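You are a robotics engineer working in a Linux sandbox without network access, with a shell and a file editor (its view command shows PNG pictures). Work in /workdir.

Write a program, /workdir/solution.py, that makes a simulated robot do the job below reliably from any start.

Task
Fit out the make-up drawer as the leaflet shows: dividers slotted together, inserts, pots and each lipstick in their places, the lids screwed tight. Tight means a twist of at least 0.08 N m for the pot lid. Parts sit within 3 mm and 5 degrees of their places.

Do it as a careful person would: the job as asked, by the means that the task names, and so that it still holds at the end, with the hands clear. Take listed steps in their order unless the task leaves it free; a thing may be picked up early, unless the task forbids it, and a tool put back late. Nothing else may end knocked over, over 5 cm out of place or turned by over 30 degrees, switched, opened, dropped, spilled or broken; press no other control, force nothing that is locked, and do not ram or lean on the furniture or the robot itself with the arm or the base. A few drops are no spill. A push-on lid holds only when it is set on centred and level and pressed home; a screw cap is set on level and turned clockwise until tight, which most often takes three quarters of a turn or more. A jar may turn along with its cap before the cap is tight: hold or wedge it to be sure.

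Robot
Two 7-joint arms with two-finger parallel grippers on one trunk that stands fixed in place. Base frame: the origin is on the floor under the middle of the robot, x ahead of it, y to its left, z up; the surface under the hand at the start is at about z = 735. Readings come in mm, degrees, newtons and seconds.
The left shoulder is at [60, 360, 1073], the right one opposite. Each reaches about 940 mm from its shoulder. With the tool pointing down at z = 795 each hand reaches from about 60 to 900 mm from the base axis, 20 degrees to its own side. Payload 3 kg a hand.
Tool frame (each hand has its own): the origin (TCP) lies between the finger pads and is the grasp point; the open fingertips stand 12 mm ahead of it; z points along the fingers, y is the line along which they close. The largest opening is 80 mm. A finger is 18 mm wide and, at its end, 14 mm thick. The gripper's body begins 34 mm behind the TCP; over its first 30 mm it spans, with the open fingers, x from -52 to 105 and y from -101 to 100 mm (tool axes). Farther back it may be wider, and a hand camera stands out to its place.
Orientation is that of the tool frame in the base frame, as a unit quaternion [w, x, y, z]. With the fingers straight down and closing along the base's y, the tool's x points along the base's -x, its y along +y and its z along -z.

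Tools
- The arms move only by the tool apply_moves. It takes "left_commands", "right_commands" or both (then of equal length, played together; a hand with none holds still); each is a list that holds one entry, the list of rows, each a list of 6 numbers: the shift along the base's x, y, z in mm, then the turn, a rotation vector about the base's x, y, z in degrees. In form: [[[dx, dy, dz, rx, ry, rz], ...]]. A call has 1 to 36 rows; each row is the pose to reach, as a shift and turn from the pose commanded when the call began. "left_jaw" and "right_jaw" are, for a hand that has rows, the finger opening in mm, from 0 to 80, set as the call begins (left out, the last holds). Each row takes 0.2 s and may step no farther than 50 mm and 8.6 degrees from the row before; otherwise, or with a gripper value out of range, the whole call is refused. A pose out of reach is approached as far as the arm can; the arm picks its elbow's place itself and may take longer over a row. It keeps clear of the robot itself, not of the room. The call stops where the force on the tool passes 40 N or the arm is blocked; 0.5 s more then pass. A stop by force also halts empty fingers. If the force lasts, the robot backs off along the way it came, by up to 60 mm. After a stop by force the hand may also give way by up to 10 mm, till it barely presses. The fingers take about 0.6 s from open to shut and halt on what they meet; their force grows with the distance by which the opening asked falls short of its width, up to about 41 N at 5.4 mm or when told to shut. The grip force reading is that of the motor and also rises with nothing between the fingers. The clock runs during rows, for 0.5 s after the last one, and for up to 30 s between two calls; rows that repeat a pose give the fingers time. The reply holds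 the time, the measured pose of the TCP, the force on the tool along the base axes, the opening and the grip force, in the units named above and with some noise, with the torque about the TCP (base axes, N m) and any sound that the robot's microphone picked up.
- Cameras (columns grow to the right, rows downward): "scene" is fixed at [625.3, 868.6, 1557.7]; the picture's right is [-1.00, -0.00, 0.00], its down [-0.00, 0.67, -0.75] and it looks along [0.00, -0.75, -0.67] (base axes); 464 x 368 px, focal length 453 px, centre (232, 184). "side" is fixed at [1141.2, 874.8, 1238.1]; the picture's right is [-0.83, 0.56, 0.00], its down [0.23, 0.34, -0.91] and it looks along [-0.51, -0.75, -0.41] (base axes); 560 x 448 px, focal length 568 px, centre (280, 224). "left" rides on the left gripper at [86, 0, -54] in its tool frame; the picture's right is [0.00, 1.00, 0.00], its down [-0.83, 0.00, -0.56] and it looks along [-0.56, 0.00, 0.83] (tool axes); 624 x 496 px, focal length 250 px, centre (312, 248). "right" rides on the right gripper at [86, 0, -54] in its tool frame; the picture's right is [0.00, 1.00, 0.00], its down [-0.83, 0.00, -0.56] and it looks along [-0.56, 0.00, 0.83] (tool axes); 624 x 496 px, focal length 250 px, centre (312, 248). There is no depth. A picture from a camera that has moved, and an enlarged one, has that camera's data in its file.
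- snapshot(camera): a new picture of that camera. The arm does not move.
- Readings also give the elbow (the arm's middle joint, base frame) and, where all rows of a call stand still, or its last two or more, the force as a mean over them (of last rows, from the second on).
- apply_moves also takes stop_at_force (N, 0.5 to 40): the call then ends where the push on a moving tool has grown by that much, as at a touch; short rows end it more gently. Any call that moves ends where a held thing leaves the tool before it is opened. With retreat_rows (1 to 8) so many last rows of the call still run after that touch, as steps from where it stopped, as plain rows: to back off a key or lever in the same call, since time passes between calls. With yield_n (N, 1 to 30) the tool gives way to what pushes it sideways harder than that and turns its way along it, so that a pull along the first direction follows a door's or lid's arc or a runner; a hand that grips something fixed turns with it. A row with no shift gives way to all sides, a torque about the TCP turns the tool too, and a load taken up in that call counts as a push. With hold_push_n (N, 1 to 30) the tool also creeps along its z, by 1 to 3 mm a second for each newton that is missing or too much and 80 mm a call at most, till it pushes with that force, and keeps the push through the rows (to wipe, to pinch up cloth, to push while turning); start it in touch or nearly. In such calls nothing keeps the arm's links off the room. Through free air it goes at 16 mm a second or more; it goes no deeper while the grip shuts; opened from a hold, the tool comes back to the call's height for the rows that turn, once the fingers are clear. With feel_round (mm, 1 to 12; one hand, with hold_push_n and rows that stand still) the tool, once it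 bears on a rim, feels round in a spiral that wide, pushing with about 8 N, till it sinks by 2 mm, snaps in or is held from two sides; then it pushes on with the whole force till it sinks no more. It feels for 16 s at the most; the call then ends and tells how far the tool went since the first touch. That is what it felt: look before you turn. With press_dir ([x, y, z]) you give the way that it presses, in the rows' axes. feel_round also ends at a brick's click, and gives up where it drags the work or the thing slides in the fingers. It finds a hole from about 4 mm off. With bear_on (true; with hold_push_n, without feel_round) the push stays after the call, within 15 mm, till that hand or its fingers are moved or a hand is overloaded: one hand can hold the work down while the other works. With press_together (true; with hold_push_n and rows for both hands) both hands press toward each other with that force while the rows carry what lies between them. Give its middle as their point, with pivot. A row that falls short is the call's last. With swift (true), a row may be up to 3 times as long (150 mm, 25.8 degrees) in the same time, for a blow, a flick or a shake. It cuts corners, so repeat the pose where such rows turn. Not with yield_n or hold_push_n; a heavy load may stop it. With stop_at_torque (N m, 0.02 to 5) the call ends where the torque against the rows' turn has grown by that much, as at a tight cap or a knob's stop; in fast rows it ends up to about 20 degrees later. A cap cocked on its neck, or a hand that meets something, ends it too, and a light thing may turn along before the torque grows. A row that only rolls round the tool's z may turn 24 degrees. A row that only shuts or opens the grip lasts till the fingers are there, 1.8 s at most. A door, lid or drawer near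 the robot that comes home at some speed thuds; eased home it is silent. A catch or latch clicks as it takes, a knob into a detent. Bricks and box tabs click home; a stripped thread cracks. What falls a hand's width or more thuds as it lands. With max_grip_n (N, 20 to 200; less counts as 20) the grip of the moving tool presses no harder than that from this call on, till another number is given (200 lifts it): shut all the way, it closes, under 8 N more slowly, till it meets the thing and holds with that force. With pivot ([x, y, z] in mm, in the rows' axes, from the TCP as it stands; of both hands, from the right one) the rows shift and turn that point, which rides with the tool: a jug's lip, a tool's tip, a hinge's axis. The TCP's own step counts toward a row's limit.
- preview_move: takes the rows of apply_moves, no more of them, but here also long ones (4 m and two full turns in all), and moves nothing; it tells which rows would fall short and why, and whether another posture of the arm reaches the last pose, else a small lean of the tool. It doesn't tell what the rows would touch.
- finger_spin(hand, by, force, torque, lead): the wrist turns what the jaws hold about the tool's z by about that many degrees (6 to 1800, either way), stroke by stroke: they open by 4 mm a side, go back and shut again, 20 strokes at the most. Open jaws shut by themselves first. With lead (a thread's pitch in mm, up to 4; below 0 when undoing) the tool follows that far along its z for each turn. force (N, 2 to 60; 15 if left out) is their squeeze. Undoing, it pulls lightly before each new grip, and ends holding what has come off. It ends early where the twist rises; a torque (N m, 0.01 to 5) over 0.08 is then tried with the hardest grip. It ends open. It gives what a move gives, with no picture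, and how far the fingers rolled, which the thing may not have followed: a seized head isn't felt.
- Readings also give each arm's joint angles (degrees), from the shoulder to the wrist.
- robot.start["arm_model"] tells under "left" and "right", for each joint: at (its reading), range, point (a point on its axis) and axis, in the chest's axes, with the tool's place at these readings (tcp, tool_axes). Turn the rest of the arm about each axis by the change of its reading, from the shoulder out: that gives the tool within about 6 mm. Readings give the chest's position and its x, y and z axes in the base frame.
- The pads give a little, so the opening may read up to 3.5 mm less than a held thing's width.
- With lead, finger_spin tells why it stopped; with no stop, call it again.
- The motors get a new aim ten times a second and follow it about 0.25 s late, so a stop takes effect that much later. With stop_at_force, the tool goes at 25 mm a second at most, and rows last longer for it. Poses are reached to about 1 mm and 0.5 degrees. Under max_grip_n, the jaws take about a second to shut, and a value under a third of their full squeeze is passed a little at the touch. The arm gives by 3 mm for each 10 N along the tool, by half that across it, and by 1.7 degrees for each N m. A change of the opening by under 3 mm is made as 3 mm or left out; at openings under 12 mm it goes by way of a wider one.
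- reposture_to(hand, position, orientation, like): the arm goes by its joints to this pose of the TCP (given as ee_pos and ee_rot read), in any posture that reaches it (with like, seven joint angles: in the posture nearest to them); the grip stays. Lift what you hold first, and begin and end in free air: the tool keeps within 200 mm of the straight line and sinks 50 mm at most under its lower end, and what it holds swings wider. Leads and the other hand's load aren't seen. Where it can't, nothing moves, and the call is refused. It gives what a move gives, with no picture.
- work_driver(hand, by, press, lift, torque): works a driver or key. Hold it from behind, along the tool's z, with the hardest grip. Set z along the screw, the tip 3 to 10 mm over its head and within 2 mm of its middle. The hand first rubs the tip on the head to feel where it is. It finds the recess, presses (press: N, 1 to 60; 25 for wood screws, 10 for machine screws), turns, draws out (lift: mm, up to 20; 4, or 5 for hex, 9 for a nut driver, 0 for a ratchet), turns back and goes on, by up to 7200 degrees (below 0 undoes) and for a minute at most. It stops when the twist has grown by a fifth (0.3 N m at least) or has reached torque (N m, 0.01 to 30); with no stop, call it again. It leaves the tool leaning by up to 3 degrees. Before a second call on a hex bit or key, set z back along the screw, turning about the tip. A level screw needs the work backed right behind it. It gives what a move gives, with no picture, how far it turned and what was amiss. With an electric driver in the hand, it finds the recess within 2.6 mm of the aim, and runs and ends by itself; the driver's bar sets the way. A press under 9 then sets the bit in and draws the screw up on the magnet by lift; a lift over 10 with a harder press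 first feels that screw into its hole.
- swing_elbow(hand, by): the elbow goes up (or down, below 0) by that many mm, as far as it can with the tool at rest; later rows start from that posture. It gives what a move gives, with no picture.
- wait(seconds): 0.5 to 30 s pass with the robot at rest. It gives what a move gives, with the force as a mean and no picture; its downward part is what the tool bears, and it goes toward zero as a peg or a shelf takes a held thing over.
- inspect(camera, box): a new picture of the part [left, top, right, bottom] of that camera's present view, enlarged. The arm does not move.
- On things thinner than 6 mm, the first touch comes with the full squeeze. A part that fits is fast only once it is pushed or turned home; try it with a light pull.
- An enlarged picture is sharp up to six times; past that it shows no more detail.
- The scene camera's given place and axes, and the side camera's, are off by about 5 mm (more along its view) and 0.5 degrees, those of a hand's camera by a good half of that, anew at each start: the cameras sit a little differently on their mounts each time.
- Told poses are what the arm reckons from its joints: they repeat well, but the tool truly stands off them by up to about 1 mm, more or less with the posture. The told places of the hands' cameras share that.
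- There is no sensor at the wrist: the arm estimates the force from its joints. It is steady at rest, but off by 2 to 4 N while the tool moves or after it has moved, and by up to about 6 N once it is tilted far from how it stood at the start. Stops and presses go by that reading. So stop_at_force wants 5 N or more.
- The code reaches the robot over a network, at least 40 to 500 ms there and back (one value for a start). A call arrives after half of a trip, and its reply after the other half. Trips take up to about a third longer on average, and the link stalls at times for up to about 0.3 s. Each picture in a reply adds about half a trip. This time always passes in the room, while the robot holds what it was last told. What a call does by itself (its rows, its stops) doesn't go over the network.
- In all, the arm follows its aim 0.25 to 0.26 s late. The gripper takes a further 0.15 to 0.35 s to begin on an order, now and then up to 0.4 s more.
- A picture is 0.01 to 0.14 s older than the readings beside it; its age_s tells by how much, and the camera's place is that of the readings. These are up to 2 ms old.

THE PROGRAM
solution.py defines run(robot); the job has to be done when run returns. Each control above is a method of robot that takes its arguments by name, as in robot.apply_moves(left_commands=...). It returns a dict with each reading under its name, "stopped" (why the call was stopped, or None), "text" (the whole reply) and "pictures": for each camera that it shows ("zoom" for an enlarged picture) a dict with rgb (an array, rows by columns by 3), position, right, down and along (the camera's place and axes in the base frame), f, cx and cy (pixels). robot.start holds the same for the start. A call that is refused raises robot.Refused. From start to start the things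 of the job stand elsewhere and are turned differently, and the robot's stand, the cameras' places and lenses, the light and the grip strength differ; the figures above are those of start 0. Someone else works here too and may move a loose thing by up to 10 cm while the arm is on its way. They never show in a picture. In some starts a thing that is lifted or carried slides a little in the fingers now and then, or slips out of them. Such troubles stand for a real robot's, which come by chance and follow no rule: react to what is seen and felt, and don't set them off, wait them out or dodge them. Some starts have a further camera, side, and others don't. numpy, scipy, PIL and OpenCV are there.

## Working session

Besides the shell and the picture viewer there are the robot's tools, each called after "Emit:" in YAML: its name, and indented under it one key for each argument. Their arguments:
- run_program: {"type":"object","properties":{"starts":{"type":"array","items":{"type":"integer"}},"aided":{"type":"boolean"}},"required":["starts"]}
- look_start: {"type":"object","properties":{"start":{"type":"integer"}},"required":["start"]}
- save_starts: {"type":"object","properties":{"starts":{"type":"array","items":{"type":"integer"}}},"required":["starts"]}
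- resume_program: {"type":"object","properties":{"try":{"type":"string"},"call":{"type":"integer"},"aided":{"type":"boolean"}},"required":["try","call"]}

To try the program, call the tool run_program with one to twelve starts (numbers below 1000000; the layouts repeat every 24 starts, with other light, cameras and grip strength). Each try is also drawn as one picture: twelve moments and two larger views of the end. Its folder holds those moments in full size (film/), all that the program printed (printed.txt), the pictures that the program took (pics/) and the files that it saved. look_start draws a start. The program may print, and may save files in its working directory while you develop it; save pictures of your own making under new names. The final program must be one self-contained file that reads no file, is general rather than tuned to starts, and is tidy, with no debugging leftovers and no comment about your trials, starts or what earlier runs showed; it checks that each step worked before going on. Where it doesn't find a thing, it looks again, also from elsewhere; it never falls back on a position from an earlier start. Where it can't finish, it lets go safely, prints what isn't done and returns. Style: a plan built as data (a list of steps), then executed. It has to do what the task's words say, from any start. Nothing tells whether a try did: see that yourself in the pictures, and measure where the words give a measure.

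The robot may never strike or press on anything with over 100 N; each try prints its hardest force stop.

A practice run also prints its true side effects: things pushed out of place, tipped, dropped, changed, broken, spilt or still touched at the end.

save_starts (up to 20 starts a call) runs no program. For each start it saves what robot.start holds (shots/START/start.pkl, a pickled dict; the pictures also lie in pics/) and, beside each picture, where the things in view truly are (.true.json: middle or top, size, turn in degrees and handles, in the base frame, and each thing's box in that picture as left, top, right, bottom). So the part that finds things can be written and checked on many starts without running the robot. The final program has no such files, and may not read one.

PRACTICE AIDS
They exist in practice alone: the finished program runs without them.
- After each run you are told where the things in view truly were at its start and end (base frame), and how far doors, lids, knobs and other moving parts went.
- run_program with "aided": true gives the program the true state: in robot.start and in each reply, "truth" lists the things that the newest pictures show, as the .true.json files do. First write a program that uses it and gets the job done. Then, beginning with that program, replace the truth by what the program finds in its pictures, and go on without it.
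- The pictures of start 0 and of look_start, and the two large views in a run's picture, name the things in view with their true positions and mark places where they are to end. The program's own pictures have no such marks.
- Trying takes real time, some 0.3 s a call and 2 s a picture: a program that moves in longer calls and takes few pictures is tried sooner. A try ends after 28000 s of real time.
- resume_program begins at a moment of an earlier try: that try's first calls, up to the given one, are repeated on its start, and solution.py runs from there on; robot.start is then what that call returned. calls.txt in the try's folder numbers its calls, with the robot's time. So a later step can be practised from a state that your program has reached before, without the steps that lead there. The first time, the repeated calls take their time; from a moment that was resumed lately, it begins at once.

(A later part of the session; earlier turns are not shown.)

```bash
cd /workdir && cat src/e_arm.py src/f_scene.py
```

```text
# ---------------------------------------------------------------- one arm

class Trouble(Exception):
    """Something went wrong that a fresh attempt may mend."""


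class Arm:
    """An arm with its gripper and camera. pose, width and force are its newest readings."""

    def __init__(self, robot, side):
        self.robot, self.side = robot, side
        self.sign = 1 if side == 'left' else -1
        model = robot.start['arm_model'][side]
        self.shoulder = np.add(robot.start['chest position'], model['point'][1])
        self.roll_range = model['range'][6]
        self.note(robot.start)
        self.lens = View(robot.snapshot(camera=side)['pictures'][side])
        self.camera = inv(self.pose) @ self.lens.told
        self.mount, self.white = np.eye(4), 210.0

    def note(self, reply):
        w, x, y, z = reply[self.side + '_ee_rot']
        self.pose = np.eye(4)
        self.pose[:3, :3], self.pose[:3, 3] = Rotation.from_quat([x, y, z, w]).as_matrix(), reply[self.side + '_ee_pos']
        self.width = reply[self.side + '_gripper_width']
        self.force = np.array(reply[self.side + '_wrist_force'])
        self.moment = np.array(reply[self.side + '_moment'])
        return reply['stopped']

    def posture(self, tool):
        """The wrist's distance from the shoulder, the arm's azimuth and the last joint's angle for a tool pose."""
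        axis = tool[:3, 2]
        flange = tool[:3, 3] - 207 * axis - self.shoulder
        outward = flange - (flange @ axis) * axis
        middle = np.mean(self.roll_range)
        roll = middle + wrap(self.sign * (heading_of(tool) - bearing(flange)) - middle)
        return norm(flange - 88 * outward / norm(outward)), bearing(flange), roll

    def strain(self, tool):
        """Zero for an easy pose, rising toward the arm's limits, infinite beyond them."""
        stretch, _, roll = self.posture(tool)
        spare = min(roll - self.roll_range[0], self.roll_range[1] - roll)
        if not 230 < stretch < 708 or spare < 12 or norm(tool[:2, 3]) < 230:
            return np.inf
        return max(0, stretch - 660) / 20 + max(0, 290 - stretch) / 20 + max(0, 45 - spare) / 10

    def line(self, a, b, step=45.0, turn=8.0):
        """Poses from a straight to b, eased at both ends, turning the way that the last joint can."""
        (_, azimuth_a, roll_a), (_, azimuth_b, roll_b) = self.posture(a), self.posture(b)
        swing = azimuth_b - azimuth_a + self.sign * (roll_b - roll_a)
        rest = untwist(inv(frame(yaw=swing) @ a) @ b) * [0, 0, 0, 1, 1, 1]
        shift = b[:3, 3] - a[:3, 3]
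        count = int(max(norm(shift) / step, (abs(swing) + norm(rest)) / turn) + 0.5) + 1
        poses = []
        for t in np.r_[(np.arange(count) + 0.5) / count, 1]:
            poses.append(frame(yaw=t * swing) @ a @ twist(t * rest))
            poses[-1][:3, 3] = a[:3, 3] + t * shift
        return poses

    def commands(self, poses):
        rows, last = [], np.zeros(3)
        for pose in poses:
            turn = untwist(pose @ inv(self.pose))[3:]
            last = min(turn, turn * (1 - 360 / max(norm(turn), 1e-6)), key=lambda t: norm(t - last))
            rows.append(np.r_[pose[:3, 3] - self.pose[:3, 3], last].round(3).tolist())
        return {self.side + '_commands': [rows]}

    def reaches(self, waypoints):
        poses = [p for a, b in zip([self.pose] + waypoints, waypoints) for p in self.line(a, b, 2000, 120)]
        return 'every row is in reach' in self.robot.preview_move(**self.commands(poses[:36]))

    def play(self, poses, jaw=None, **options):
        """Run through the poses, a row each. Tells why it was stopped, if it was."""
        if jaw is not None:
            options[self.side + '_jaw'] = float(jaw)
        return self.note(self.robot.apply_moves(**self.commands(poses), **options))

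    def go(self, target, step=45.0, jaw=None):
        """Move through free air."""
        poses = self.line(self.pose, target, step) + [target]
        for part in np.array_split(poses, len(poses) // 21 + 1):
            if self.play(part, jaw):
                raise Trouble(f'the {self.side} arm was stopped on its way')
        if norm(self.pose[:3, 3] - target[:3, 3]) > 4 or norm(untwist(self.pose @ inv(target))[3:]) > 2:
            raise Trouble(f'the {self.side} arm fell short')

    def feel(self, target, force=6.0, step=4.0):
        """Move slowly until something is touched. Tells whether it was."""
        poses = self.line(self.pose, target, max(step, norm(target[:3, 3] - self.pose[:3, 3]) / 30), 2.0)
        return bool(self.play(poses, stop_at_force=force))

    def jaws(self, opening):
        self.play([self.pose] * 5, opening)
        return self.width

    def look(self, points=None):
        """A picture from the hand, enlarged on the points if there are any."""
        size = np.array(self.lens.rgb.shape[1::-1])
        low, high = np.zeros(2), size
        if points is not None:
            uv = self.lens.project(apply(self.lens.told @ inv(self.pose @ self.camera @ self.mount), points))
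            low, high = np.clip([uv.min(0), uv.max(0)], 0, size)
            half = size * np.clip(((high - low + 12) / size).max(), 1 / 6, 1) / 2
            middle = np.clip((low + high) / 2, half, size - half)
            low, high = middle - half, middle + half
        if (high - low)[0] < 0.9 * size[0]:
            box = np.rint(np.r_[low, high]).astype(int).tolist()
            picture = self.robot.inspect(camera=self.side, box=box)['pictures']['zoom']
        else:
            picture = self.robot.snapshot(camera=self.side)['pictures'][self.side]
        view = View(picture, self.mount, self.white)
        self.pose = view.told @ inv(self.camera)
        view.blockers.append((hand_shape(self.width), self.pose))
        return view

    def aimed(self, target, height, heading, pitch):
        """The tool pose at a height from which the camera looks at a point."""
        tool = tool_pose(0, 0, height, heading, pitch)
        camera = tool @ self.camera
        hit = camera[:3, 3] + camera[:3, 2] * (target[2] - camera[2, 3]) / camera[2, 2]
        return frame(*(target[:2] - hit[:2])) @ tool


# ---------------------------------------------------------------- what is where

class Thing:
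    """A thing on the table. It rides along with its carrier, which is an arm, another thing or nothing."""

    def __init__(self, kind, pose, carrier=None):
        self.kind, self.shape, self.carrier = kind, kind.shape, carrier
        self.pose = pose

    @property
    def pose(self):
        return self.local if self.carrier is None else self.carrier.pose @ self.local

    @pose.setter
    def pose(self, pose):
        self.local = pose if self.carrier is None else inv(self.carrier.pose) @ pose

    def hand_to(self, carrier):
        pose, self.carrier = self.pose, carrier
        self.pose = pose

    @property
    def corners(self):
        return apply(self.pose, self.shape.corners)

    @property
    def outline(self):
        return hull(self.corners)


class Scene:
    """The two arms and all that is known of the things around them."""

    def __init__(self, robot):
        self.robot = robot
        self.arms = [Arm(robot, 'left'), Arm(robot, 'right')]
        self.things = []
        self.drawer = self.leaflet = self.rack = None

    def add(self, kind, pose, carrier=None):
        self.things.append(Thing(kind, pose, carrier))
        return self.things[-1]

    def bodies(self, *without):
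        return [(t.shape, t.pose) for t in self.things if t not in without]

    # ---- moving about

    def clearance(self, points, *without):
        """How near any of the points come to the table or to a thing."""
        least = points[:, 2].min() - TABLE
        for thing in self.things:
            if thing not in without and not isinstance(thing.carrier, Arm):
                corners = thing.corners
                near = points[((points > corners.min(0) - 25) & (points < corners.max(0) + 25)).all(1)]
                if len(near):
                    least = min(least, -thing.shape.depth(thing.pose, near).max())
        return least

    def other(self, arm):
        return self.arms[self.arms[0] is arm]

    def load(self, arm):
        return next((t for t in self.things if t.carrier is arm), None)

    def park(self, arm):
        spot = tool_pose(346, 525 * arm.sign, 1100, 0)
        if norm(arm.pose[:3, 3] - spot[:3, 3]) > 20:
            self.route(arm, spot)

    def travel(self, arm, target, jaw=None):
        """Take an arm to a pose, with the other one out of its way."""
        self.park(self.other(arm))
        self.route(arm, target, jaw)

    def route(self, arm, target, jaw=None):
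        """Rise, cross over at the lowest height that clears everything, and come down."""
        held = self.load(arm)
        skin = hand_points(80 if held is None else round(arm.width))
        if held:
            skin = np.vstack([skin, apply(held.local, held.shape.corners)])
        lowest = min(apply(arm.pose, skin)[:, 2].min() - arm.pose[2, 3], apply(target, skin)[:, 2].min() - target[2, 3])
        for height in TABLE - lowest + np.array([90, 130, 180, 230, 290]):
            start, end = (at_height(p, max(p[2, 3], height)) for p in (arm.pose, target))
            swept = np.vstack([apply(p, skin) for p in arm.line(start, end, 25, 6)])
            if self.leaflet and self.clearance(swept) > 10:
                break
        if start[2, 3] > arm.pose[2, 3] + 3:
            arm.go(start)
        arm.go(end, jaw=jaw)
        if end[2, 3] > target[2, 3]:
            arm.go(target)

    def viewpoint(self, arm, target, height, turn=0.0):
        """A pose that the arm can take, at about that height and heading, to look at a point; None if there is none."""
        azimuth = bearing(target - arm.shoulder)
        for share, pitch, lift in itertools.product((1, 0.6, 0), (-12, 0, 12, 24), (0, 60)):
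            tool = arm.aimed(target, height + lift, azimuth + share * turn, pitch)
            if arm.strain(tool) < 2 and self.clearance(apply(tool, hand_points(80))) > 25 and arm.reaches([tool]):
                return tool
        return None

    def glance(self, arm, target, height, turn=0.0, points=None):
        """A list with the picture from such a viewpoint, empty if there is none."""
        self.park(self.other(arm))
        tool = self.viewpoint(arm, target, height, turn)
        if tool is None:
            return []
        self.travel(arm, tool, 80)
        return [arm.look(points)]

    def nearest_arm(self, point):
        return min(self.arms, key=lambda arm: norm(arm.shoulder - point))

    # ---- the first survey

    def find_drawer(self):
        pictures = self.robot.start['pictures'].values()
        found = max((spot_drawer(View(p)) for p in pictures), key=lambda f: f.score)
        for x, y in itertools.product((650, 400), (0, 400, -400)):
            if found.score < 0.6:
                aim = np.array([x, y, TABLE])
                found = max([found] + [spot_drawer(v) for v in self.glance(self.nearest_arm(aim), aim, HIGH)],
                            key=lambda f: f.score)
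        if found.score < 0.5:
            raise Trouble('the drawer is not to be seen')
        self.drawer = self.add(DRAWER, levelled(found.pose, TABLE))

    def overview(self, arm):
        """Pictures from above of this arm's share of the table around the drawer."""
        aims = apply(self.drawer.pose, np.c_[disc(1, 8) * [280, 230], np.zeros(8)])
        stops = [(aim, 0) for aim in aims if self.nearest_arm(aim) is arm]
        stops += [(self.drawer.pose[:3, 3], turn) for turn in (-60, 60)]
        return [view for aim, turn in stops for view in self.glance(arm, aim, HIGH, turn)]

    def calibrate(self, arm, views):
        """Learn from pictures of the empty drawer how the hand's camera truly sits and what white looks like in it."""
        fits = [calibrate(views, self.drawer.pose @ frame(yaw=turn)) for turn in (0, 180)]
        found, mount = max(fits, key=lambda f: f[0].score)
        if found.score < 0.45:
            raise Trouble(f'the {arm.side} camera does not make out the drawer')
        self.drawer.pose, arm.mount, arm.white = found.pose, mount, white_of(views, found.pose)
        for view in views:
            view.pose, view.white = view.told @ mount, arm.white

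    def survey(self):
        self.things, self.leaflet = [], None
        self.find_drawer()
        arms = sorted(self.arms, key=lambda arm: -norm(arm.shoulder - self.drawer.pose[:3, 3]))
        shots = {arm: self.overview(arm) for arm in arms}
        for arm in arms:
            if shots[arm]:
                self.calibrate(arm, shots[arm])
        self.leaflet = self.find_leaflet(sum(shots.values(), []))
        for arm in arms[::-1]:
            for turn, height in ((-120, 170), (-60, 130), (0, 110), (40, 150), (80, 130)):
                shots[arm] += self.glance(arm, self.drawer.pose[:3, 3], TABLE + height, turn * arm.sign)
            if shots[arm]:
                self.calibrate(arm, shots[arm])
        return sum(shots.values(), [])

    def candidates(self, kind, views, centre, half, count, *without):
        """Places near a centre that look like a kind of thing and are not taken by a known one."""
        step, yaws = {'leaflet': (8, range(0, 360, 5)), 'rack': (5, range(0, 360, 5)),
                      'lipstick stand': (3, range(0, 90, 10))}.get(kind.name, (3, [0]))
        known = [t for t in self.things if t not in without and not isinstance(t.carrier, Arm)]
        big = [(t.shape, t.pose) for t in known if t in (self.drawer, self.leaflet)]
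        return scan(kind, views, centre, half, step, yaws, count, [t.outline for t in known], big)

    def find_leaflet(self, views):
        pose, match = self.candidates(LEAFLET, views, self.drawer.pose[:3, 3], 450, 1)[0]
        if match < 0.3:
            raise Trouble('the leaflet is not to be seen')
        return self.add(LEAFLET, fit(LEAFLET.shape, pose, views, [10, 10, 0, 0, 0, 3], [12, 12, 0, 0, 0, 4],
                                     others=self.bodies(), reaches=(5, 4, 3)).pose)

    def find_rack(self, views):
        pose, match = self.candidates(RACK, views, self.drawer.pose[:3, 3], 520, 1)[0]
        if match < 0.45:
            raise Trouble('the rack of dividers is not to be seen')
        self.rack = self.add(RACK, pose)
        for y in RACK_SLOTS:
            self.add(LONG if y > 0 else SHORT, pose @ frame(0, y, RACK_FLOOR), self.rack)
        self.fit_rack(views, 12)

    def fit_rack(self, views, span):
        dividers = [t for t in self.things if t.carrier is self.rack]
        shape = RACK.shape
        for divider in dividers:
            shape = shape.plus(divider.shape, divider.local)
        found = fit(shape, self.rack.pose, views, [3, 3, 0, 0, 0, 2], [span, span, 0, 0, 0, span / 3],
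                    others=self.bodies(self.rack, *dividers))
        self.rack.pose = found.pose
        return found

    def find(self, kind, views, centre, half, count, *without):
        """The poses of up to so many upright things of a kind, the surest first."""
        rated = []
        for pose, match in self.candidates(kind, views, centre, half, count + 2, *without):
            if match > 0.25:
                found = settle(kind, pose, views, self.bodies(*without))
                rated.append((match * found.score, found.pose))
        return [pose for rating, pose in sorted(rated, key=lambda r: -r[0]) if rating > 0.17][:count]

    def take_stock(self):
        """Find the drawer, the leaflet, the rack and all the loose parts."""
        views = self.survey()
        self.find_rack(views)
        for kind, count in STOCK:
            for pose in self.find(kind, views, self.drawer.pose[:3, 3], 540, count):
                self.add(kind, pose)
```

```bash
cd /workdir && cat src/g_handle.py x_dev.py x_a.py mk.py mkres.py sub.py show.py
```

```text
# ---------------------------------------------------------------- picking and placing

# A place for a thing: its pose in the frame of its host (None: the table), the height in that frame of the first
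# edge that it has to pass on the way down, and how much room it has there to either side.
Place = namedtuple('Place', 'host pose mouth room')
# One way to carry a thing: the tool's pose in the thing's frame, the openings to take and to leave it with,
# the pose that it is to have in its host, and how far above that the fingers must let go.
Way = namedtuple('Way', 'arm grip opening goal release drop')


def grips(hold):
    for heading, pitch in itertools.product(hold.headings, (0, 7, -7, 14, -14)):
        middle = frame(0, 0, hold.top - hold.depth / 2, heading) @ tool_pose(-hold.offset, 0, 0, 0, pitch)
        yield abs(pitch) / 7, middle @ frame(z=hold.depth / 2 - FINGERTIP)


def frame_of(host):
    return np.eye(4) if host is None else host.pose


class Handler(Scene):
    """Takes things from the table and sets them into their places."""

    def hand_room(self, tool, opening, thing):
        return self.clearance(apply(tool, hand_points(opening)), thing)

    def opening_for(self, tool, thing):
        """The cost and the widest opening with which the fingers fit around a thing, or None."""
        for cost, slack, margin in ((0, 7, 3), (0.7, 4.5, 1.5), (2, 2.5, 0.7)):
            opening = max(thing.kind.hold.width + 2 * slack, 13)
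            if self.hand_room(tool, opening, thing) > margin:
                return cost, opening
        return None

    def release_for(self, tool, thing):
        """The cost, the opening and the drop with which the fingers can let go of a thing, or None."""
        for drop, (cost, slack) in itertools.product((0, 2, 4, 6, 9), ((0, 4), (0.3, 1.5))):
            opening = max(thing.kind.hold.width + 2 * slack, 13)
            if self.hand_room(raised(tool, drop), opening, thing) > 0.6:
                return cost + drop / 3, opening, drop
        return None

    def ways(self, thing, start, place):
        """The ways to carry a thing from a pose to a place, the easiest first."""
        hold, options = thing.kind.hold, []
        goals = [place.pose @ frame(yaw=turn) for turn in range(0, 360, thing.kind.period or 15)]
        for arm, (cost, grip) in itertools.product(self.arms, grips(hold)):
            take = start @ grip
            cost += max(arm.strain(take), arm.strain(at_height(take, TABLE + 150))) + (arm.pose[2, 3] > HIGH)
            taking = cost < np.inf and self.opening_for(take, thing)
            for goal in goals if taking else ():
                leave = frame_of(place.host) @ goal @ grip
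                swing = abs(arm.posture(take)[2] - arm.posture(leave)[2]) / 150
                total = cost + taking[0] + swing + max(arm.strain(leave), arm.strain(at_height(leave, TABLE + 150)))
                if total < np.inf:
                    options.append((total, len(options), Way(arm, grip, taking[1], goal, None, None)))
        heapq.heapify(options)
        while options:
            cost, order, way = heapq.heappop(options)
            if way.release is not None:
                yield way
            elif leaving := self.release_for(frame_of(place.host) @ way.goal @ way.grip, thing):
                heapq.heappush(options, (cost + leaving[0], order, way._replace(release=leaving[1], drop=leaving[2])))

    def choose(self, thing, place):
        """The easiest way that the robot confirms it can follow, or None."""
        for way in itertools.islice(self.ways(thing, thing.pose, place), 12):
            self.park(self.other(way.arm))
            take, leave = thing.pose @ way.grip, frame_of(place.host) @ way.goal @ way.grip
            over_take, over_leave = at_height(take, TABLE + 150), at_height(leave, TABLE + 150)
            if way.arm.reaches([over_take, take, over_take, over_leave, leave]):
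                return way
        return None

    def relook(self, arm, thing):
        """Find a standing thing anew from close by."""
        if thing.carrier is self.rack:
            views = [arm.look()]
            self.fit_rack(views, 4)
            found = fit(thing.shape, thing.pose, views, [2, 0.3, 0, 0, 0, 0.2], [5, 0, 0, 0, 0, 0], others=self.bodies(thing))
        else:
            view = arm.look(np.vstack([thing.corners + [x, y, 0] for x, y in square(12)]))
            found = settle(thing.kind, thing.pose, [view], self.bodies(thing))
        log('relook', thing.kind.name, untwist(inv(thing.pose) @ found.pose), found.score, found.count)
        if found.score < 0.35:
            raise Trouble(f'the {thing.kind.name} is not where it was')
        thing.pose = nearest_twin(found.pose, thing.pose, thing.kind.period)

    def pick(self, thing, way):
        arm, hold = way.arm, thing.kind.hold
        self.travel(arm, raised(thing.pose @ way.grip, hold.depth + 45), way.opening)
        self.relook(arm, thing)
        arm.go(raised(thing.pose @ way.grip, hold.depth + 14))
        self.relook(arm, thing)
        if arm.feel(thing.pose @ way.grip):
            raise Trouble(f'the fingers met something on the way down to the {thing.kind.name}')
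        width = arm.jaws(0)
        log('grip', thing.kind.name, width, untwist(inv(thing.pose @ way.grip) @ arm.pose))
        if not hold.width - 5 < width < hold.width + 2.5 or width < 1.5:
            arm.jaws(way.opening)
            raise Trouble(f'the fingers did not close on the {thing.kind.name}')
        thing.hand_to(arm)
        arm.go(raised(arm.pose, 25), 8)

    def sight(self, arm, thing, host):
        """Measure where the held thing sits in the hand and where its host stands."""
        views = [arm.look(None if host is self.drawer else host.corners), arm.look(thing.corners)]
        slender = thing.kind in (LONG, SHORT)
        sigma = [2, 0.7, 0.3, 0.2, 0.2, 0.5] if slender else [2, 0.7, 1, 0.5, 2, 2]
        held = fit(thing.shape, thing.pose, views, sigma, [3, 1, 0, 0, 0, 0], arm.pose, self.bodies(thing))
        thing.pose = held.pose
        level = levelled(host.pose, TABLE if host is self.drawer else TABLE + FLOOR)
        sigma = [3, 3, 1, 0.2, 0.2, 1] if host is self.drawer else [2, 2, 0.7, 0.2, 0.2, 2]
        found = fit(host.shape, level, views, sigma, [3, 3, 0, 0, 0, 0], others=self.bodies(host))
        log('sight', untwist(thing.local), held.score, held.count, '|', untwist(inv(level) @ found.pose), found.score, found.count)
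        if held.score < 0.25 or found.score < 0.3:
            raise Trouble(f'the {thing.kind.name} or the {host.kind.name} is not where it was')
        host.pose = found.pose

    def miss(self, thing, goal):
        """How far the thing's foot is from standing over a pose, at its worst corner: lengthwise and across."""
        foot = thing.shape.corners[thing.shape.corners[:, 2] < 1]
        return abs(apply(inv(goal) @ thing.pose, foot) - foot)[:, :2].max(0)

    def line_up(self, arm, thing, place, way, height):
        """Bring the held thing exactly over its place, its foot at a height in the host's frame."""
        for _ in range(8):
            self.sight(arm, thing, place.host)
            goal = nearest_twin(place.host.pose @ way.goal, thing.pose, thing.kind.period)
            goal = goal @ frame(z=height - way.goal[2, 3])
            miss = self.miss(thing, goal)
            log('miss', miss, thing.pose[2, 3] - goal[2, 3])
            if (miss < 0.55 * np.array(place.room)).all() and abs(thing.pose[2, 3] - goal[2, 3]) < 1.5:
                return
            arm.feel(goal @ inv(thing.local), 7)

    def put(self, thing, place, way):
        arm, host = way.arm, place.host
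        goal = host.pose @ way.goal
        self.travel(arm, at_height(goal, max(TABLE + 80, host.pose[2, 3] + place.mouth + 14)) @ inv(thing.local))
        self.line_up(arm, thing, place, way, place.mouth + 3)
        depth = thing.pose[2, 3] - (host.pose @ way.goal)[2, 3] - way.drop
        touched = arm.feel(raised(arm.pose, -depth - 3 * (way.drop == 0)), 7)
        left = thing.pose[2, 3] - (host.pose @ way.goal)[2, 3] - way.drop
        log('down', touched, left, arm.force, arm.moment)
        if left > 2.5:
            raise Trouble(f'the {thing.kind.name} did not go in')
        arm.jaws(way.release)
        thing.hand_to(host)
        thing.local = nearest_twin(way.goal, thing.local, thing.kind.period)
        arm.go(raised(arm.pose, thing.kind.hold.depth + 40), 8)

    def check(self, arm, thing):
        """How a thing that has been let go sits against where it should, as a shift and a turn."""
        views = [arm.look(), arm.look(thing.corners)]
        found = fit(thing.shape, thing.pose, views, [2, 2, 3, 1, 1, 3], [3, 3, 3, 0, 0, 0], others=self.bodies(thing))
        off = untwist(inv(thing.pose) @ found.pose)
        log('check', thing.kind.name, off, found.score, found.count)
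        return off
import pickle, time, traceback, base64
LOG=open('log.txt','w'); REC=[]; CALLS=[0]
def log(*a):
    f=lambda x: np.array2string(np.asarray(x,float),precision=2,suppress_small=True,max_line_width=200) if isinstance(x,(np.ndarray,float,np.floating)) else str(x)
    LOG.write(f'[{CALLS[0]}/{len(REC)}] '+' '.join(f(x) for x in a)+'\n'); LOG.flush()
class Counting:
    def __init__(s,r): s._r=r; s.start=r.start; s.Refused=r.Refused
    def __getattr__(s,n):
        g=getattr(s._r,n)
        def call(**k):
            CALLS[0]+=1; r=g(**k)
            if r.get('stopped'): log('   stopped:',str(r['stopped'])[:160])
            for key in r:
                if 'sound' in key or 'heard' in key: log('   sound:',r[key])
            return r
        return call
SCENE=[None]
def state_of(sc):
    idx=lambda c: None if c is None else c.side if isinstance(c,Arm) else sc.things.index(c)
    return dict(things=[(t.kind.name,t.local,idx(t.carrier)) for t in sc.things],arms=[dict(mount=a.mount,white=a.white,camera=a.camera,shoulder=a.shoulder,roll_range=a.roll_range,pose=a.pose,width=a.width) for a in sc.arms])
_look=Arm.look
def look(self,points=None):
    v=_look(self,points)
    REC.append(dict(jpg=cv2.imencode('.png',v.rgb)[1],told=v.told,pose=v.pose,white=v.white,f=v.focal,centre=v.centre,tool=self.pose,width=self.width,side=self.side,call=CALLS[0],state=state_of(SCENE[0]) if SCENE[0] else None)); return v
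Arm.look=look
MARKS={}
def mark(sc,name): MARKS[name]=(CALLS[0],state_of(sc)); log('== mark',name)
def restore(cls,robot,st):
    sc=cls.__new__(cls); sc.robot=robot; sc.arms=[]; sc.things=[]
    for side,d in zip(('left','right'),st['arms']):
        a=Arm.__new__(Arm); a.robot=robot; a.side=side; a.sign=1 if side=='left' else -1; a.__dict__.update(d)
        if robot is not None:
            r=robot.wait(seconds=0.5); a.note(r); a.lens=View(robot.snapshot(camera=side)['pictures'][side])
        sc.arms.append(a)
    K={k.name:k for k in globals().values() if isinstance(k,Kind)}
    for n,l,c in st['things']: sc.add(K[n],l)
    for t,(n,l,c) in zip(sc.things,st['things']):
        t.carrier=None if c is None else sc.arms[c=='right'] if isinstance(c,str) else sc.things[c]; t.local=l
    one=lambda k: next((t for t in sc.things if t.kind is k),None)
    sc.drawer,sc.leaflet,sc.rack=one(DRAWER),one(LEAFLET),one(RACK)
    return sc
def dump(): pickle.dump(dict(rec=REC,marks=MARKS),open('rec.pkl','wb'))
def run(robot):
    try:
        sc=Handler(Counting(robot)); SCENE[0]=sc
        sc.take_stock(); mark(sc,'stock')
        for kind,pose,room in [(LONG,frame(0,32,FLOOR),(0.6,0.35)),(LONG,frame(0,-32,FLOOR),(0.6,0.35))]+[(SHORT,frame(x,0,FLOOR,90),(0.6,0.35)) for x in (-64,0,64)]:
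            t=[t for t in sc.things if t.kind is kind and t.carrier is sc.rack][0]
            place=Place(sc.drawer,pose,RIM,room)
            way=sc.choose(t,place); log('way',way.arm.side,heading_of(way.grip),pitch_of(way.grip),way.opening,way.release,way.drop)
            sc.pick(t,way); mark(sc,f'picked{len(MARKS)}'); sc.put(t,place,way); sc.check(way.arm,t); mark(sc,f'put{len(MARKS)}')
    except Exception: log(traceback.format_exc())
    dump()
#!/usr/bin/env python3
"""build solution.py: src (+ optional dev tail)"""
import sys,glob
src=''.join(open(f).read() for f in sorted(glob.glob('/workdir/src/*.py')))
for t in sys.argv[1:]: src+='\n\n'+open(t).read()
open('/workdir/solution.py','w').write(src); compile(src,'solution.py','exec'); print(len(src.splitlines()),'lines')
"""mkres.py run mark tail : solution.py that restores the marked state; prints the call to resume from"""
import sys,pickle,base64,subprocess
run,mark,tail=sys.argv[1:4]
d=pickle.load(open(f'/workdir/runs/{run}/rec.pkl','rb')); call,st=d['marks'][mark]
open('/workdir/tmp/_state.py','w').write(f'STATE=pickle.loads(base64.b64decode({base64.b64encode(pickle.dumps(st))!r}))\nCALLS[0]={call}\n')
subprocess.run(['python3','/workdir/mk.py','/workdir/x_dev.py','/workdir/tmp/_state.py',tail]); print('resume',run,'call',call)
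def sub(path,*pairs):
    path='/workdir/src/'+path if '/' not in path else path
    s=open(path).read()
    for a,b in zip(pairs[::2],pairs[1::2]):
        assert a in s,(path,a); s=s.replace(a,b)
    open(path,'w').write(s)
def swap(path,start,end,new):
    """replace from marker start up to (not including) marker end (None: to the end)"""
    path='/workdir/src/'+path; s=open(path).read(); i=s.index(start); j=len(s) if end is None else s.index(end,i+1)
    open(path,'w').write(s[:i]+new+s[j:])
"""show.py run scale names i j k ... : pictures i with the state known at that picture"""
from dev import *; S=load()
from mont import montage
run,scale,names=sys.argv[1],float(sys.argv[2]),sys.argv[3]
d,view,scene=load_rec(S,run)
ims=[]
for a in sys.argv[4:]:
    i=int(a); v=view(i); im=draw(S,scene(i),v,None if names=='all' else names.split(',')); cv2.putText(im,a,(5,20),0,.7,(0,255,255),2); ims.append(im)
montage(ims,2 if len(ims)<5 else 3,'/workdir/tmp/a.png',scale)
```

```bash
cd /workdir && ls runs runs/015_start12 runs/015_start12/film | head -80; cat dev.py truth.py mont.py; cat x_b.py; cat runs/015_start12/log.txt | head -60
```

```text
runs:
003_start12
004_start12
005_start12
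006_start0
006_start1
006_start10
006_start11
006_start2
006_start3
006_start4
006_start5
006_start6
006_start7
006_start8
006_start9
007_start12
008_start12
009_start12
010_start12
011_start0
012_start0
013_start0
013_start12
013_start2
014_start0
014_start1
014_start10
014_start12
014_start13
014_start2
014_start6
014_start7
015_start12
016_start12

runs/015_start12:
calls.txt
film
film.png
log.txt
pics
printed.txt
rec.pkl
solution.py

runs/015_start12/film:
00_0s.png
01_20s.png
02_39s.png
03_61s.png
04_77s.png
05_113s.png
06_127s.png
07_154s.png
08_182s.png
09_215s.png
10_254s.png
11_294s.png
import glob,sys,pickle,os
def load(upto='z'):
    src=''.join(open(f).read() for f in sorted(glob.glob('/workdir/src/*.py')) if os.path.basename(f)[0]<=upto)
    open('/workdir/tmp/_sol.py','w').write(src)
    sys.path.insert(0,'/workdir/tmp'); import _sol; return _sol
import numpy as np, cv2
np.set_printoptions(precision=2,suppress=True,linewidth=200)
def overlay(S,view,items,others=()):
    im=np.ascontiguousarray(view.rgb[...,::-1]).copy()
    for shape,pose in items:
        pr=S.Probe(view,shape,pose,1.0,others)
        if not pr.count: continue
        m,ok=pr.peaks(1.0)
        for uv,mm,o,sc in zip(pr.uv,m,ok,pr.scale):
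            cv2.circle(im,tuple((uv*16).round().astype(int)),12,(0,255,0) if o and abs(mm/sc)<np.hypot(.45,.5/sc) else (0,0,255),-1,cv2.LINE_AA,4)
    return im
def load_views(S,path):
    out=[]
    for d in pickle.load(open(path,'rb')):
        T=d['told']; v=S.View(dict(rgb=d['rgb'],position=T[:3,3],right=T[:3,0],down=T[:3,1],along=T[:3,2],f=d['f'],cx=d['centre'][0]+.5,cy=d['centre'][1]+.5)); v.blockers=[(S.hand_shape(d['width']),d['tool'])]
        v.side=d['side']; out.append(v)
    return out
def calib(S,V,s,quiet=True):
    D=S.spot_drawer(S.View(pickle.load(open(f'/workdir/shots/{s%24}/start.pkl','rb'))['pictures']['scene'])).pose
    D=S.levelled(D,735)
    for side in ('left','right'):
        W=[v for v in V if v.side==side]
        if not W: continue
        f,m=S.calibrate(W,D)
        if not quiet: print(s,side,len(W),f.pose[:3,3],round(S.yaw_of(f.pose),2),round(f.score,2),S.untwist(m))
        D=f.pose; w=S.white_of(W,D)
        for v in W: v.white=w
    return D
def mkview(S,d):
    T=d['told']; v=S.View(dict(rgb=d['rgb'],position=T[:3,3],right=T[:3,0],down=T[:3,1],along=T[:3,2],f=d['f'],cx=d['centre'][0]+.5,cy=d['centre'][1]+.5),None,d['white'])
    v.pose=d['pose']; v.blockers=[(S.hand_shape(d['width']),d['tool'])]; v.tool=d['tool']; return v
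def load_survey(S,path):
    d=pickle.load(open(path,'rb')); return [mkview(S,x) for x in d['views']],d['drawer'],d['leaflet']
def load_rec(S,run):
    ns=S.__dict__
    if 'restore' not in ns:
        cwd=os.getcwd(); os.chdir('/workdir/tmp'); exec(open('/workdir/x_dev.py').read(),ns); os.chdir(cwd)
        ns['log']=lambda *a: print(*[np.round(x,2) if isinstance(x,(np.ndarray,float)) else x for x in a])
    d=pickle.load(open(f'/workdir/runs/{run}/rec.pkl','rb'))
    def view(i):
        r=dict(d['rec'][i]); r['rgb']=cv2.imdecode(r['jpg'],1); v=mkview(S,r); v.side=r['side']; return v
    def scene(i):
        st=d['rec'][i]['state'] if isinstance(i,int) else d['marks'][i][1]
        return S.restore(getattr(S,'Job',S.Handler),None,st)
    return d,view,scene
def draw(S,sc,v,names=None):
    im=np.ascontiguousarray(v.rgb[...,::-1]).copy()
    for t in sc.things:
        if names and not any(n in t.kind.name for n in names): continue
        pr=S.Probe(v,t.shape,t.pose,1.0,sc.bodies(t))
        if not pr.count: continue
        m,ok=pr.peaks(1.0)
        for uv,mm,o,s_ in zip(pr.uv,m,ok,pr.scale):
            cv2.circle(im,tuple((uv*16).round().astype(int)),14,(0,255,0) if o and abs(mm/s_)<np.hypot(.45,.5/s_) else (0,0,255),-1,cv2.LINE_AA,4)
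    return im
import json,glob,numpy as np
def truth(s):
    T={}
    for f in glob.glob(f'/workdir/shots/{s}/pics/*.true.json'):
        for t in json.load(open(f))['things']:
            T[(t['name'],tuple(t['centre']))]=t
    return list(T.values())
import sys, cv2, numpy as np
def montage(paths, cols, out, scale=1.0):
    ims=[cv2.imread(p) if isinstance(p,str) else p for p in paths]
    ims=[i for i in ims if i is not None]
    h=max(i.shape[0] for i in ims); w=max(i.shape[1] for i in ims)
    rows=(len(ims)+cols-1)//cols
    M=np.zeros((rows*h,cols*w,3),np.uint8)
    for k,i in enumerate(ims):
        M[(k//cols)*h:(k//cols)*h+i.shape[0],(k%cols)*w:(k%cols)*w+i.shape[1]]=i
    if scale!=1: M=cv2.resize(M,None,fx=scale,fy=scale,interpolation=cv2.INTER_AREA if scale<1 else cv2.INTER_CUBIC)
    cv2.imwrite(out,M)
if __name__=='__main__':
    montage(sys.argv[4:],int(sys.argv[2]),sys.argv[1],float(sys.argv[3]))
def run(robot):
    try:
        sc=restore(Handler,Counting(robot),STATE); SCENE[0]=sc; arm=sc.arms[0]; t=sc.load(arm); host=sc.drawer
        g=frame(0,32,FLOOR)
        sc.travel(arm,at_height(nearest_twin(host.pose@g,t.pose,180),TABLE+80)@inv(t.local)); sc.sight(arm,t,host)
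        local=t.local.copy()
        for dx,dy,dyaw in [(0,0,0),(0,.6,0),(0,1.0,0),(0,1.5,0),(0,2,0),(0,-1,0),(0,-1.5,0),(1,0,0),(1.6,0,0),(2.5,0,0),(-1.5,0,0),(0,0,.5),(0,0,.8),(0,.8,.4)]:
            goal=nearest_twin(host.pose@g,t.pose,180)@frame(z=RIM+3-FLOOR)
            arm.go(goal@frame(dx,dy,0,dyaw)@inv(t.local),8)
            t.local=local.copy(); sc.sight(arm,t,host)
            goal=nearest_twin(host.pose@g,t.pose,180)@frame(z=RIM+3-FLOOR)
            e=untwist(inv(goal)@t.pose); z0=arm.pose[2,3]; f0=arm.force
            hit=arm.feel(raised(arm.pose,-14),7)
            log('TRY',(dx,dy,dyaw),'along %.2f ends %.2f %.2f'%(e[0],e[1]+129*np.radians(e[5]),e[1]-129*np.radians(e[5])),'hit',hit,'went %.1f'%(z0-arm.pose[2,3]),arm.force-f0,arm.moment)
            arm.go(at_height(arm.pose,z0+3),8)
    except Exception: log(traceback.format_exc())
    dump()
[77/22] == mark stock
[80/22] way left 0. 0. 18 13 0
[83/23] relook long divider [-0.07  0.09 -0.   -0.    0.    0.02] 0.86 142
[85/24] relook long divider [-0.28 -0.02 -0.    0.    0.   -0.02] 0.86 137
[87/24] grip long divider 3.4 [ 0.    0.36 -0.2   0.02 -0.23  0.19]
[88/24] == mark picked1
[93/26] sight [   0.36    0.66   31.41   -0.27 -179.74    0.05] 0.9 183 | [ 1.05  0.81 -0.06  0.   -0.11  0.06] 0.84 1196
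[93/26] miss [1.22 2.02] 25.31
[96/28] sight [   0.43    0.36   31.33    0.17 -179.73    0.02] 0.85 183 | [-0.21  0.08 -0.37 -0.02 -0.19 -0.03] 0.87 1064
[96/28] miss [0.03 0.96] 0.58
[99/30] sight [   0.44    0.37   31.28    0.12 -179.69   -0.01] 0.89 186 | [-0.07 -0.06 -0.51 -0.01 -0.19  0.  ] 0.86 1054
[99/30] miss [0.3  0.46] 0.1
[102/32] sight [   0.09    0.27   31.28    0.21 -179.64   -0.03] 0.84 182 | [-0.04 -0.01 -0.46 -0.03 -0.17  0.02] 0.86 1054
[102/32] miss [0.18 0.92] -0.06
[105/34] sight [   0.53    0.39   31.19    0.08 -179.64   -0.05] 0.84 186 | [-0.18  0.26 -0.36 -0.03 -0.17 -0.02] 0.88 1050
[105/34] miss [0.38 0.67] -0.05
[108/36] sight [   0.59    0.29   31.13    0.18 -179.62   -0.07] 0.88 186 | [ 0.15 -0.16 -0.17  0.02 -0.17 -0.  ] 0.87 1056
[108/36] miss [0.33 0.84] -0.12
[111/38] sight [   0.63    0.28   31.08    0.17 -179.6    -0.09] 0.9 186 | [ 0.05  0.04 -0.35 -0.02 -0.18  0.  ] 0.86 1055
[111/38] miss [0.46 1.  ] -0.09
[114/40] sight [   0.65    0.31   31.03    0.14 -179.57   -0.1 ] 0.91 186 | [ 0.15 -0.1  -0.37 -0.02 -0.17  0.03] 0.87 1056
[114/40] miss [0.08 0.98] -0.06
[116/40]    stopped: stopped in row 15 (left hand): the force on the tool changed by as much as was asked; the commanded pose now lies on the row's line, as far along as the tool go
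[116/40] down True 0.75 [0.4 0.6 3.1] [0.07 0.18 0.  ]
[120/42] check long divider [ 1.07 -0.03  0.42 -0.02  0.14  0.33] 0.66 252
[120/42] == mark put2
[121/42] way left 0. 0. 18 13 0
[125/43] relook long divider [ 0.03  0.13  0.   -0.   -0.   -0.02] 0.86 141
[127/44] relook long divider [-0.15  0.03  0.    0.   -0.   -0.04] 0.98 137
[129/44] grip long divider 3.4 [-0.47  0.16  0.3   0.03 -0.34  0.18]
[130/44] == mark picked3
[135/46] sight [   0.07    0.57   30.94   -0.25 -179.62    0.05] 0.93 182 | [-0.24 -0.03 -0.22 -0.05 -0.16  0.02] 0.85 1206
[135/46] miss [1.49 0.98] 24.98
[138/48] sight [   0.23    0.51   30.9    -0.07 -179.59    0.03] 0.8 182 | [-0.1   0.33 -0.14 -0.17 -0.13  0.09] 0.85 1074
[138/48] miss [0.08 1.7 ] 0.37
[141/50] sight [   0.29    0.48   30.86   -0.05 -179.54    0.  ] 0.91 182 | [-0.08 -0.1  -0.26 -0.18 -0.11  0.01] 0.86 1060
[141/50] miss [0.07 0.45] -0.25
[144/52] sight [   0.33    0.47   30.78   -0.05 -179.5    -0.02] 0.92 182 | [-0.06 -0.   -0.28 -0.18 -0.13 -0.  ] 0.87 1058
[144/52] miss [0.08 0.45] -0.16
[147/54] sight [   0.35    0.41   30.69    0.03 -179.51   -0.04] 0.92 182 | [ 0.25  0.09 -0.17 -0.15 -0.14 -0.01] 0.86 1056
[147/54] miss [0.16 0.25] -0.12
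[150/56] sight [   0.43    0.4    30.67    0.03 -179.46   -0.07] 0.92 182 | [ 0.07  0.23 -0.35 -0.16 -0.11  0.01] 0.84 1064
[150/56] miss [0.28 0.31] 0.88
[153/58] sight [   0.5     0.47   30.6    -0.09 -179.4    -0.09] 0.87 182 | [-0.16 -0.41 -0.16 -0.16 -0.11  0.01] 0.84 1062
[153/58] miss [0.47 0.7 ] -0.27
[156/60] sight [   0.54    0.43   30.54   -0.03 -179.36   -0.12] 0.88 182 | [ 0.02 -0.03 -0.14 -0.16 -0.12 -0.  ] 0.84 1062
[156/60] miss [0.32 0.79] -0.14
[158/60]    stopped: stopped in row 15 (left hand): the force on the tool changed by as much as was asked; the commanded pose now lies on the row's line, as far along as the tool go
[158/60] down True 0.41 [ 0.3 -0.5  2.5] [0.31 0.06 0.03]
[162/62] check long divider [-1.06 -0.09  0.29 -0.01  0.53  0.23] 0.67 256
[162/62] == mark put4
[163/62] way left 0. 0. 18 13 0
[167/63] relook short divider [-0.36 -0.07 -0.    0.    0.    0.02] 0.94 124
[169/64] relook short divider [ 0.03 -0.07 -0.    0.    0.   -0.04] 0.95 123
[171/64] grip short divider 3. [-0.88 -0.34 -0.    0.01 -0.11  0.11]
[172/64] == mark picked5
[177/66] sight [  -9.55    0.7    31.24   -0.11 -179.88    0.01] 0.85 182 | [ 0.51  0.07 -0.08  0.12 -0.02 -0.17] 0.82 988
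[177/66] miss [0.26 0.66] 24.58
[180/68] sight [  -8.57    0.67   31.22   -0.1  -179.83    0.02] 0.97 169 | [ 0.12 -0.06  0.    0.11 -0.06  0.02] 0.84 850
[180/68] miss [1.03 0.34] 0.21
```

View /workdir/runs/015_start12/film.png

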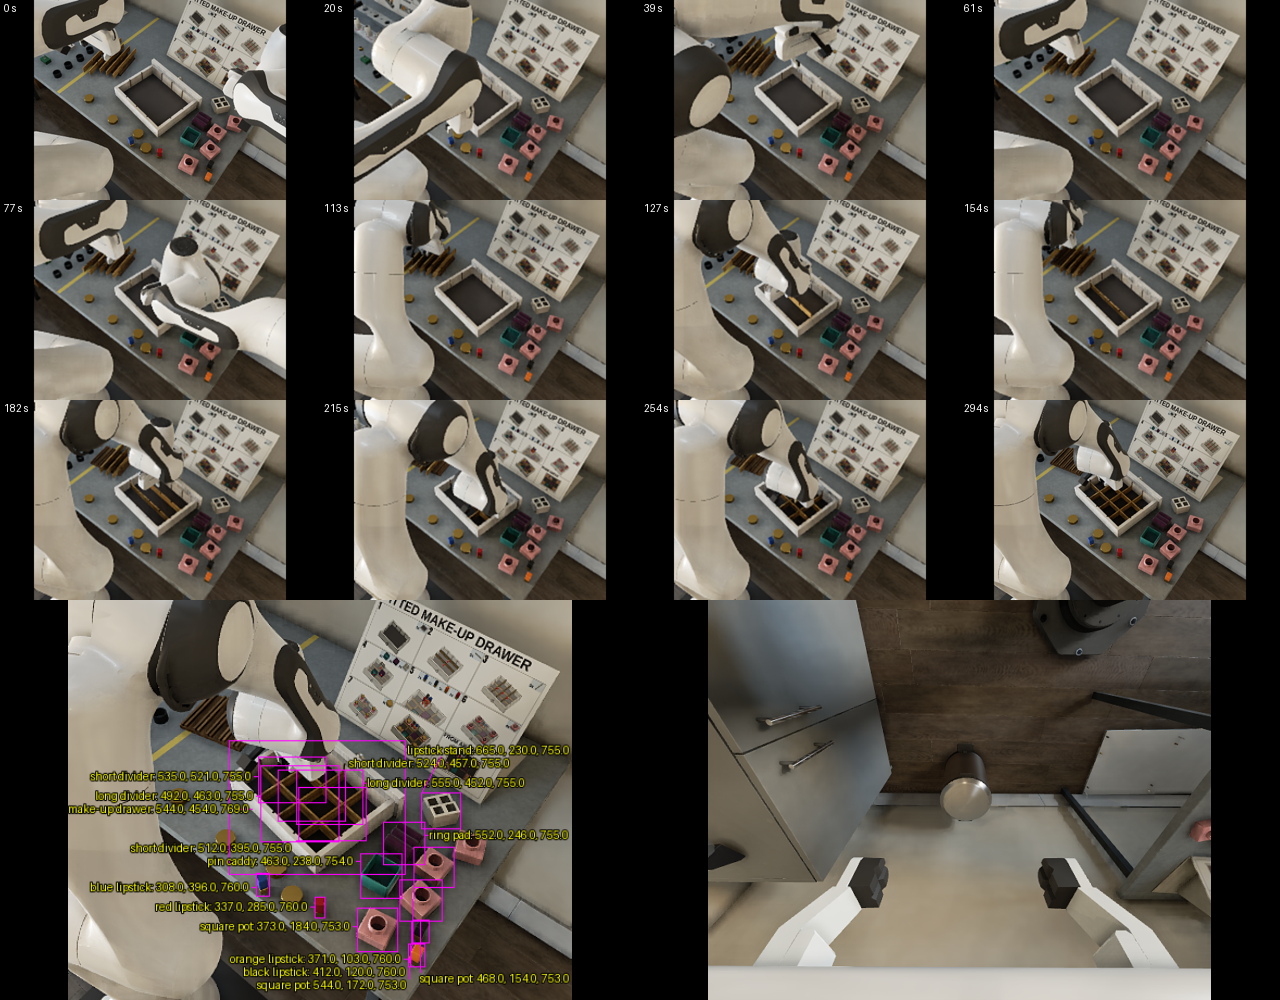

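```bash
cd /workdir && python3 show.py 015_start12 0.9 divider 26 27 66 67 && sed -n 60,130p runs/015_start12/log.txt | grep -v stopped | cut -c1-150 | head -50
```

```text
[180/68] miss [1.03 0.34] 0.21
[183/70] sight [ -10.28    0.63   31.2    -0.09 -179.76    0.02] 0.87 182 | [-0.05  0.02 -0.09  0.13 -0.08  0.  ] 0.85 863
[183/70] miss [1.94 0.15] 0.23
[186/72] sight [  -9.12    0.7    31.2    -0.06 -179.73    0.07] 0.96 166 | [ 0.02 -0.05 -0.24  0.12 -0.06 -0.  ] 0.86 853
[186/72] miss [1.28 0.65] 0.21
[189/74] sight [  -8.26    0.72   31.19   -0.11 -179.67    0.07] 0.98 168 | [-0.17  0.07 -0.12  0.12 -0.04  0.01] 0.84 848
[189/74] miss [0.93 0.43] -0.66
[192/76] sight [  -7.35    0.63   31.18   -0.1  -179.61    0.04] 0.97 169 | [ 0.25 -0.11 -0.33  0.12 -0.07 -0.02] 0.84 858
[192/76] miss [0.51 0.28] 0.37
[195/78] sight [  -7.37    0.72   31.06   -0.03 -179.65    0.14] 0.91 182 | [-0.25  0.15 -0.2   0.13 -0.07  0.03] 0.86 866
[195/78] miss [0.5  0.79] 0.38
[198/80] sight [  -9.47    0.7    31.06   -0.09 -179.61    0.19] 0.93 182 | [ 0.01 -0.06 -0.05  0.12 -0.08  0.01] 0.86 866
[198/80] miss [1.97 0.27] -0.26
[200/80] down True 0.64 [0.2 0.  2.8] [ 0.02  0.04 -0.01]
[204/82] check short divider [-3.01  0.04  5.14  0.03  0.2  -0.08] 0.96 188
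[204/82] == mark put6
[205/82] way left 0. 0. 18 13 0
[209/83] relook short divider [-0.6  -0.01 -0.    0.    0.   -0.03] 0.92 125
[211/84] relook short divider [ 0.27  0.06 -0.    0.    0.   -0.04] 0.95 123
[213/84] grip short divider 3. [-0.04  0.23 -0.6   0.14 -0.22 -0.47]
[214/84] == mark picked7
[219/86] sight [ -10.2     0.63   31.88    0.03 -179.71    0.22] 0.93 182 | [-0.2   0.01 -0.37  0.12 -0.06  0.08] 0.84 1092
[219/86] miss [0.66 2.34] 24.97
[222/88] sight [  -9.09    0.73   31.86   -0.06 -179.63    0.23] 0.96 170 | [ 0.09 -0.12  0.01  0.14 -0.09 -0.02] 0.84 902
[222/88] miss [0.67 0.4 ] 0.08
[225/90] sight [  -8.18    0.76   31.58   -0.07 -179.77    0.27] 1. 175 | [-0.05  0.08 -0.19  0.18 -0.1   0.01] 0.84 908
[225/90] miss [0.83 0.21] 0.34
[228/92] sight [  -7.76    0.79   31.4     0.02 -179.85    0.38] 0.99 180 | [ 0.01  0.05 -0.22  0.15 -0.07 -0.02] 0.84 921
[228/92] miss [0.56 0.58] 0.04
[231/94] sight [ -10.1     0.79   31.4     0.02 -179.8     0.44] 0.92 182 | [-0.14 -0.02 -0.27  0.17 -0.06  0.  ] 0.85 934
[231/94] miss [2.4  0.33] -0.05
[234/96] sight [  -8.95    0.84   31.4    -0.04 -179.76    0.51] 1. 166 | [-0.05  0.15 -0.19  0.13 -0.07 -0.01] 0.82 904
[234/96] miss [1.2  0.07] -0.05
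[237/98] sight [ -10.13    0.82   31.39   -0.01 -179.68    0.57] 0.96 182 | [ 0.15 -0.25 -0.31  0.17 -0.08  0.01] 0.83 905
[237/98] miss [1.43 0.36] 0.04
[240/100] sight [  -9.54    0.85   31.39   -0.04 -179.67    0.62] 0.99 182 | [ 0.07  0.36 -0.23  0.17 -0.07  0.  ] 0.84 896
[240/100] miss [1.06 0.2 ] -0.22
[242/100] down True 0.6 [0.5 0.6 2.3] [0.05 0.17 0.14]
[246/102] check short divider [-3.01 -0.73  8.54  0.05  0.31 -0.07] 0.92 184
[246/102] == mark put8
[247/102] way left 0. 0. 18 13 0
[251/103] relook short divider [-0.6  -0.09  0.    0.   -0.    0.08] 0.85 124
[253/104] relook short divider [ 0.35  0.06 -0.    0.    0.   -0.03] 0.94 124
[255/104] grip short divider 3.2 [-0.22 -0.48  0.5  -0.09 -0.24 -0.17]
[256/104] == mark picked9
[261/106] sight [ -11.39    0.6    30.83   -0.08 -179.71   -0.13] 0.96 178 | [ 0.   -0.6  -0.14  0.11 -0.02  0.05] 0.88 869
[261/106] miss [1.3  0.74] 25.24
[264/108] sight [ -10.36    0.64   30.82   -0.01 -179.63   -0.05] 0.97 173 | [ 0.16  0.17 -0.41  0.1  -0.04 -0.01] 0.82 747
[264/108] miss [1.24 0.44] 0.58
[267/110] sight [  -9.16    0.64   30.81   -0.1  -179.58   -0.04] 0.96 170 | [ 0.07  0.04 -0.29  0.09 -0.04 -0.  ] 0.82 747
```

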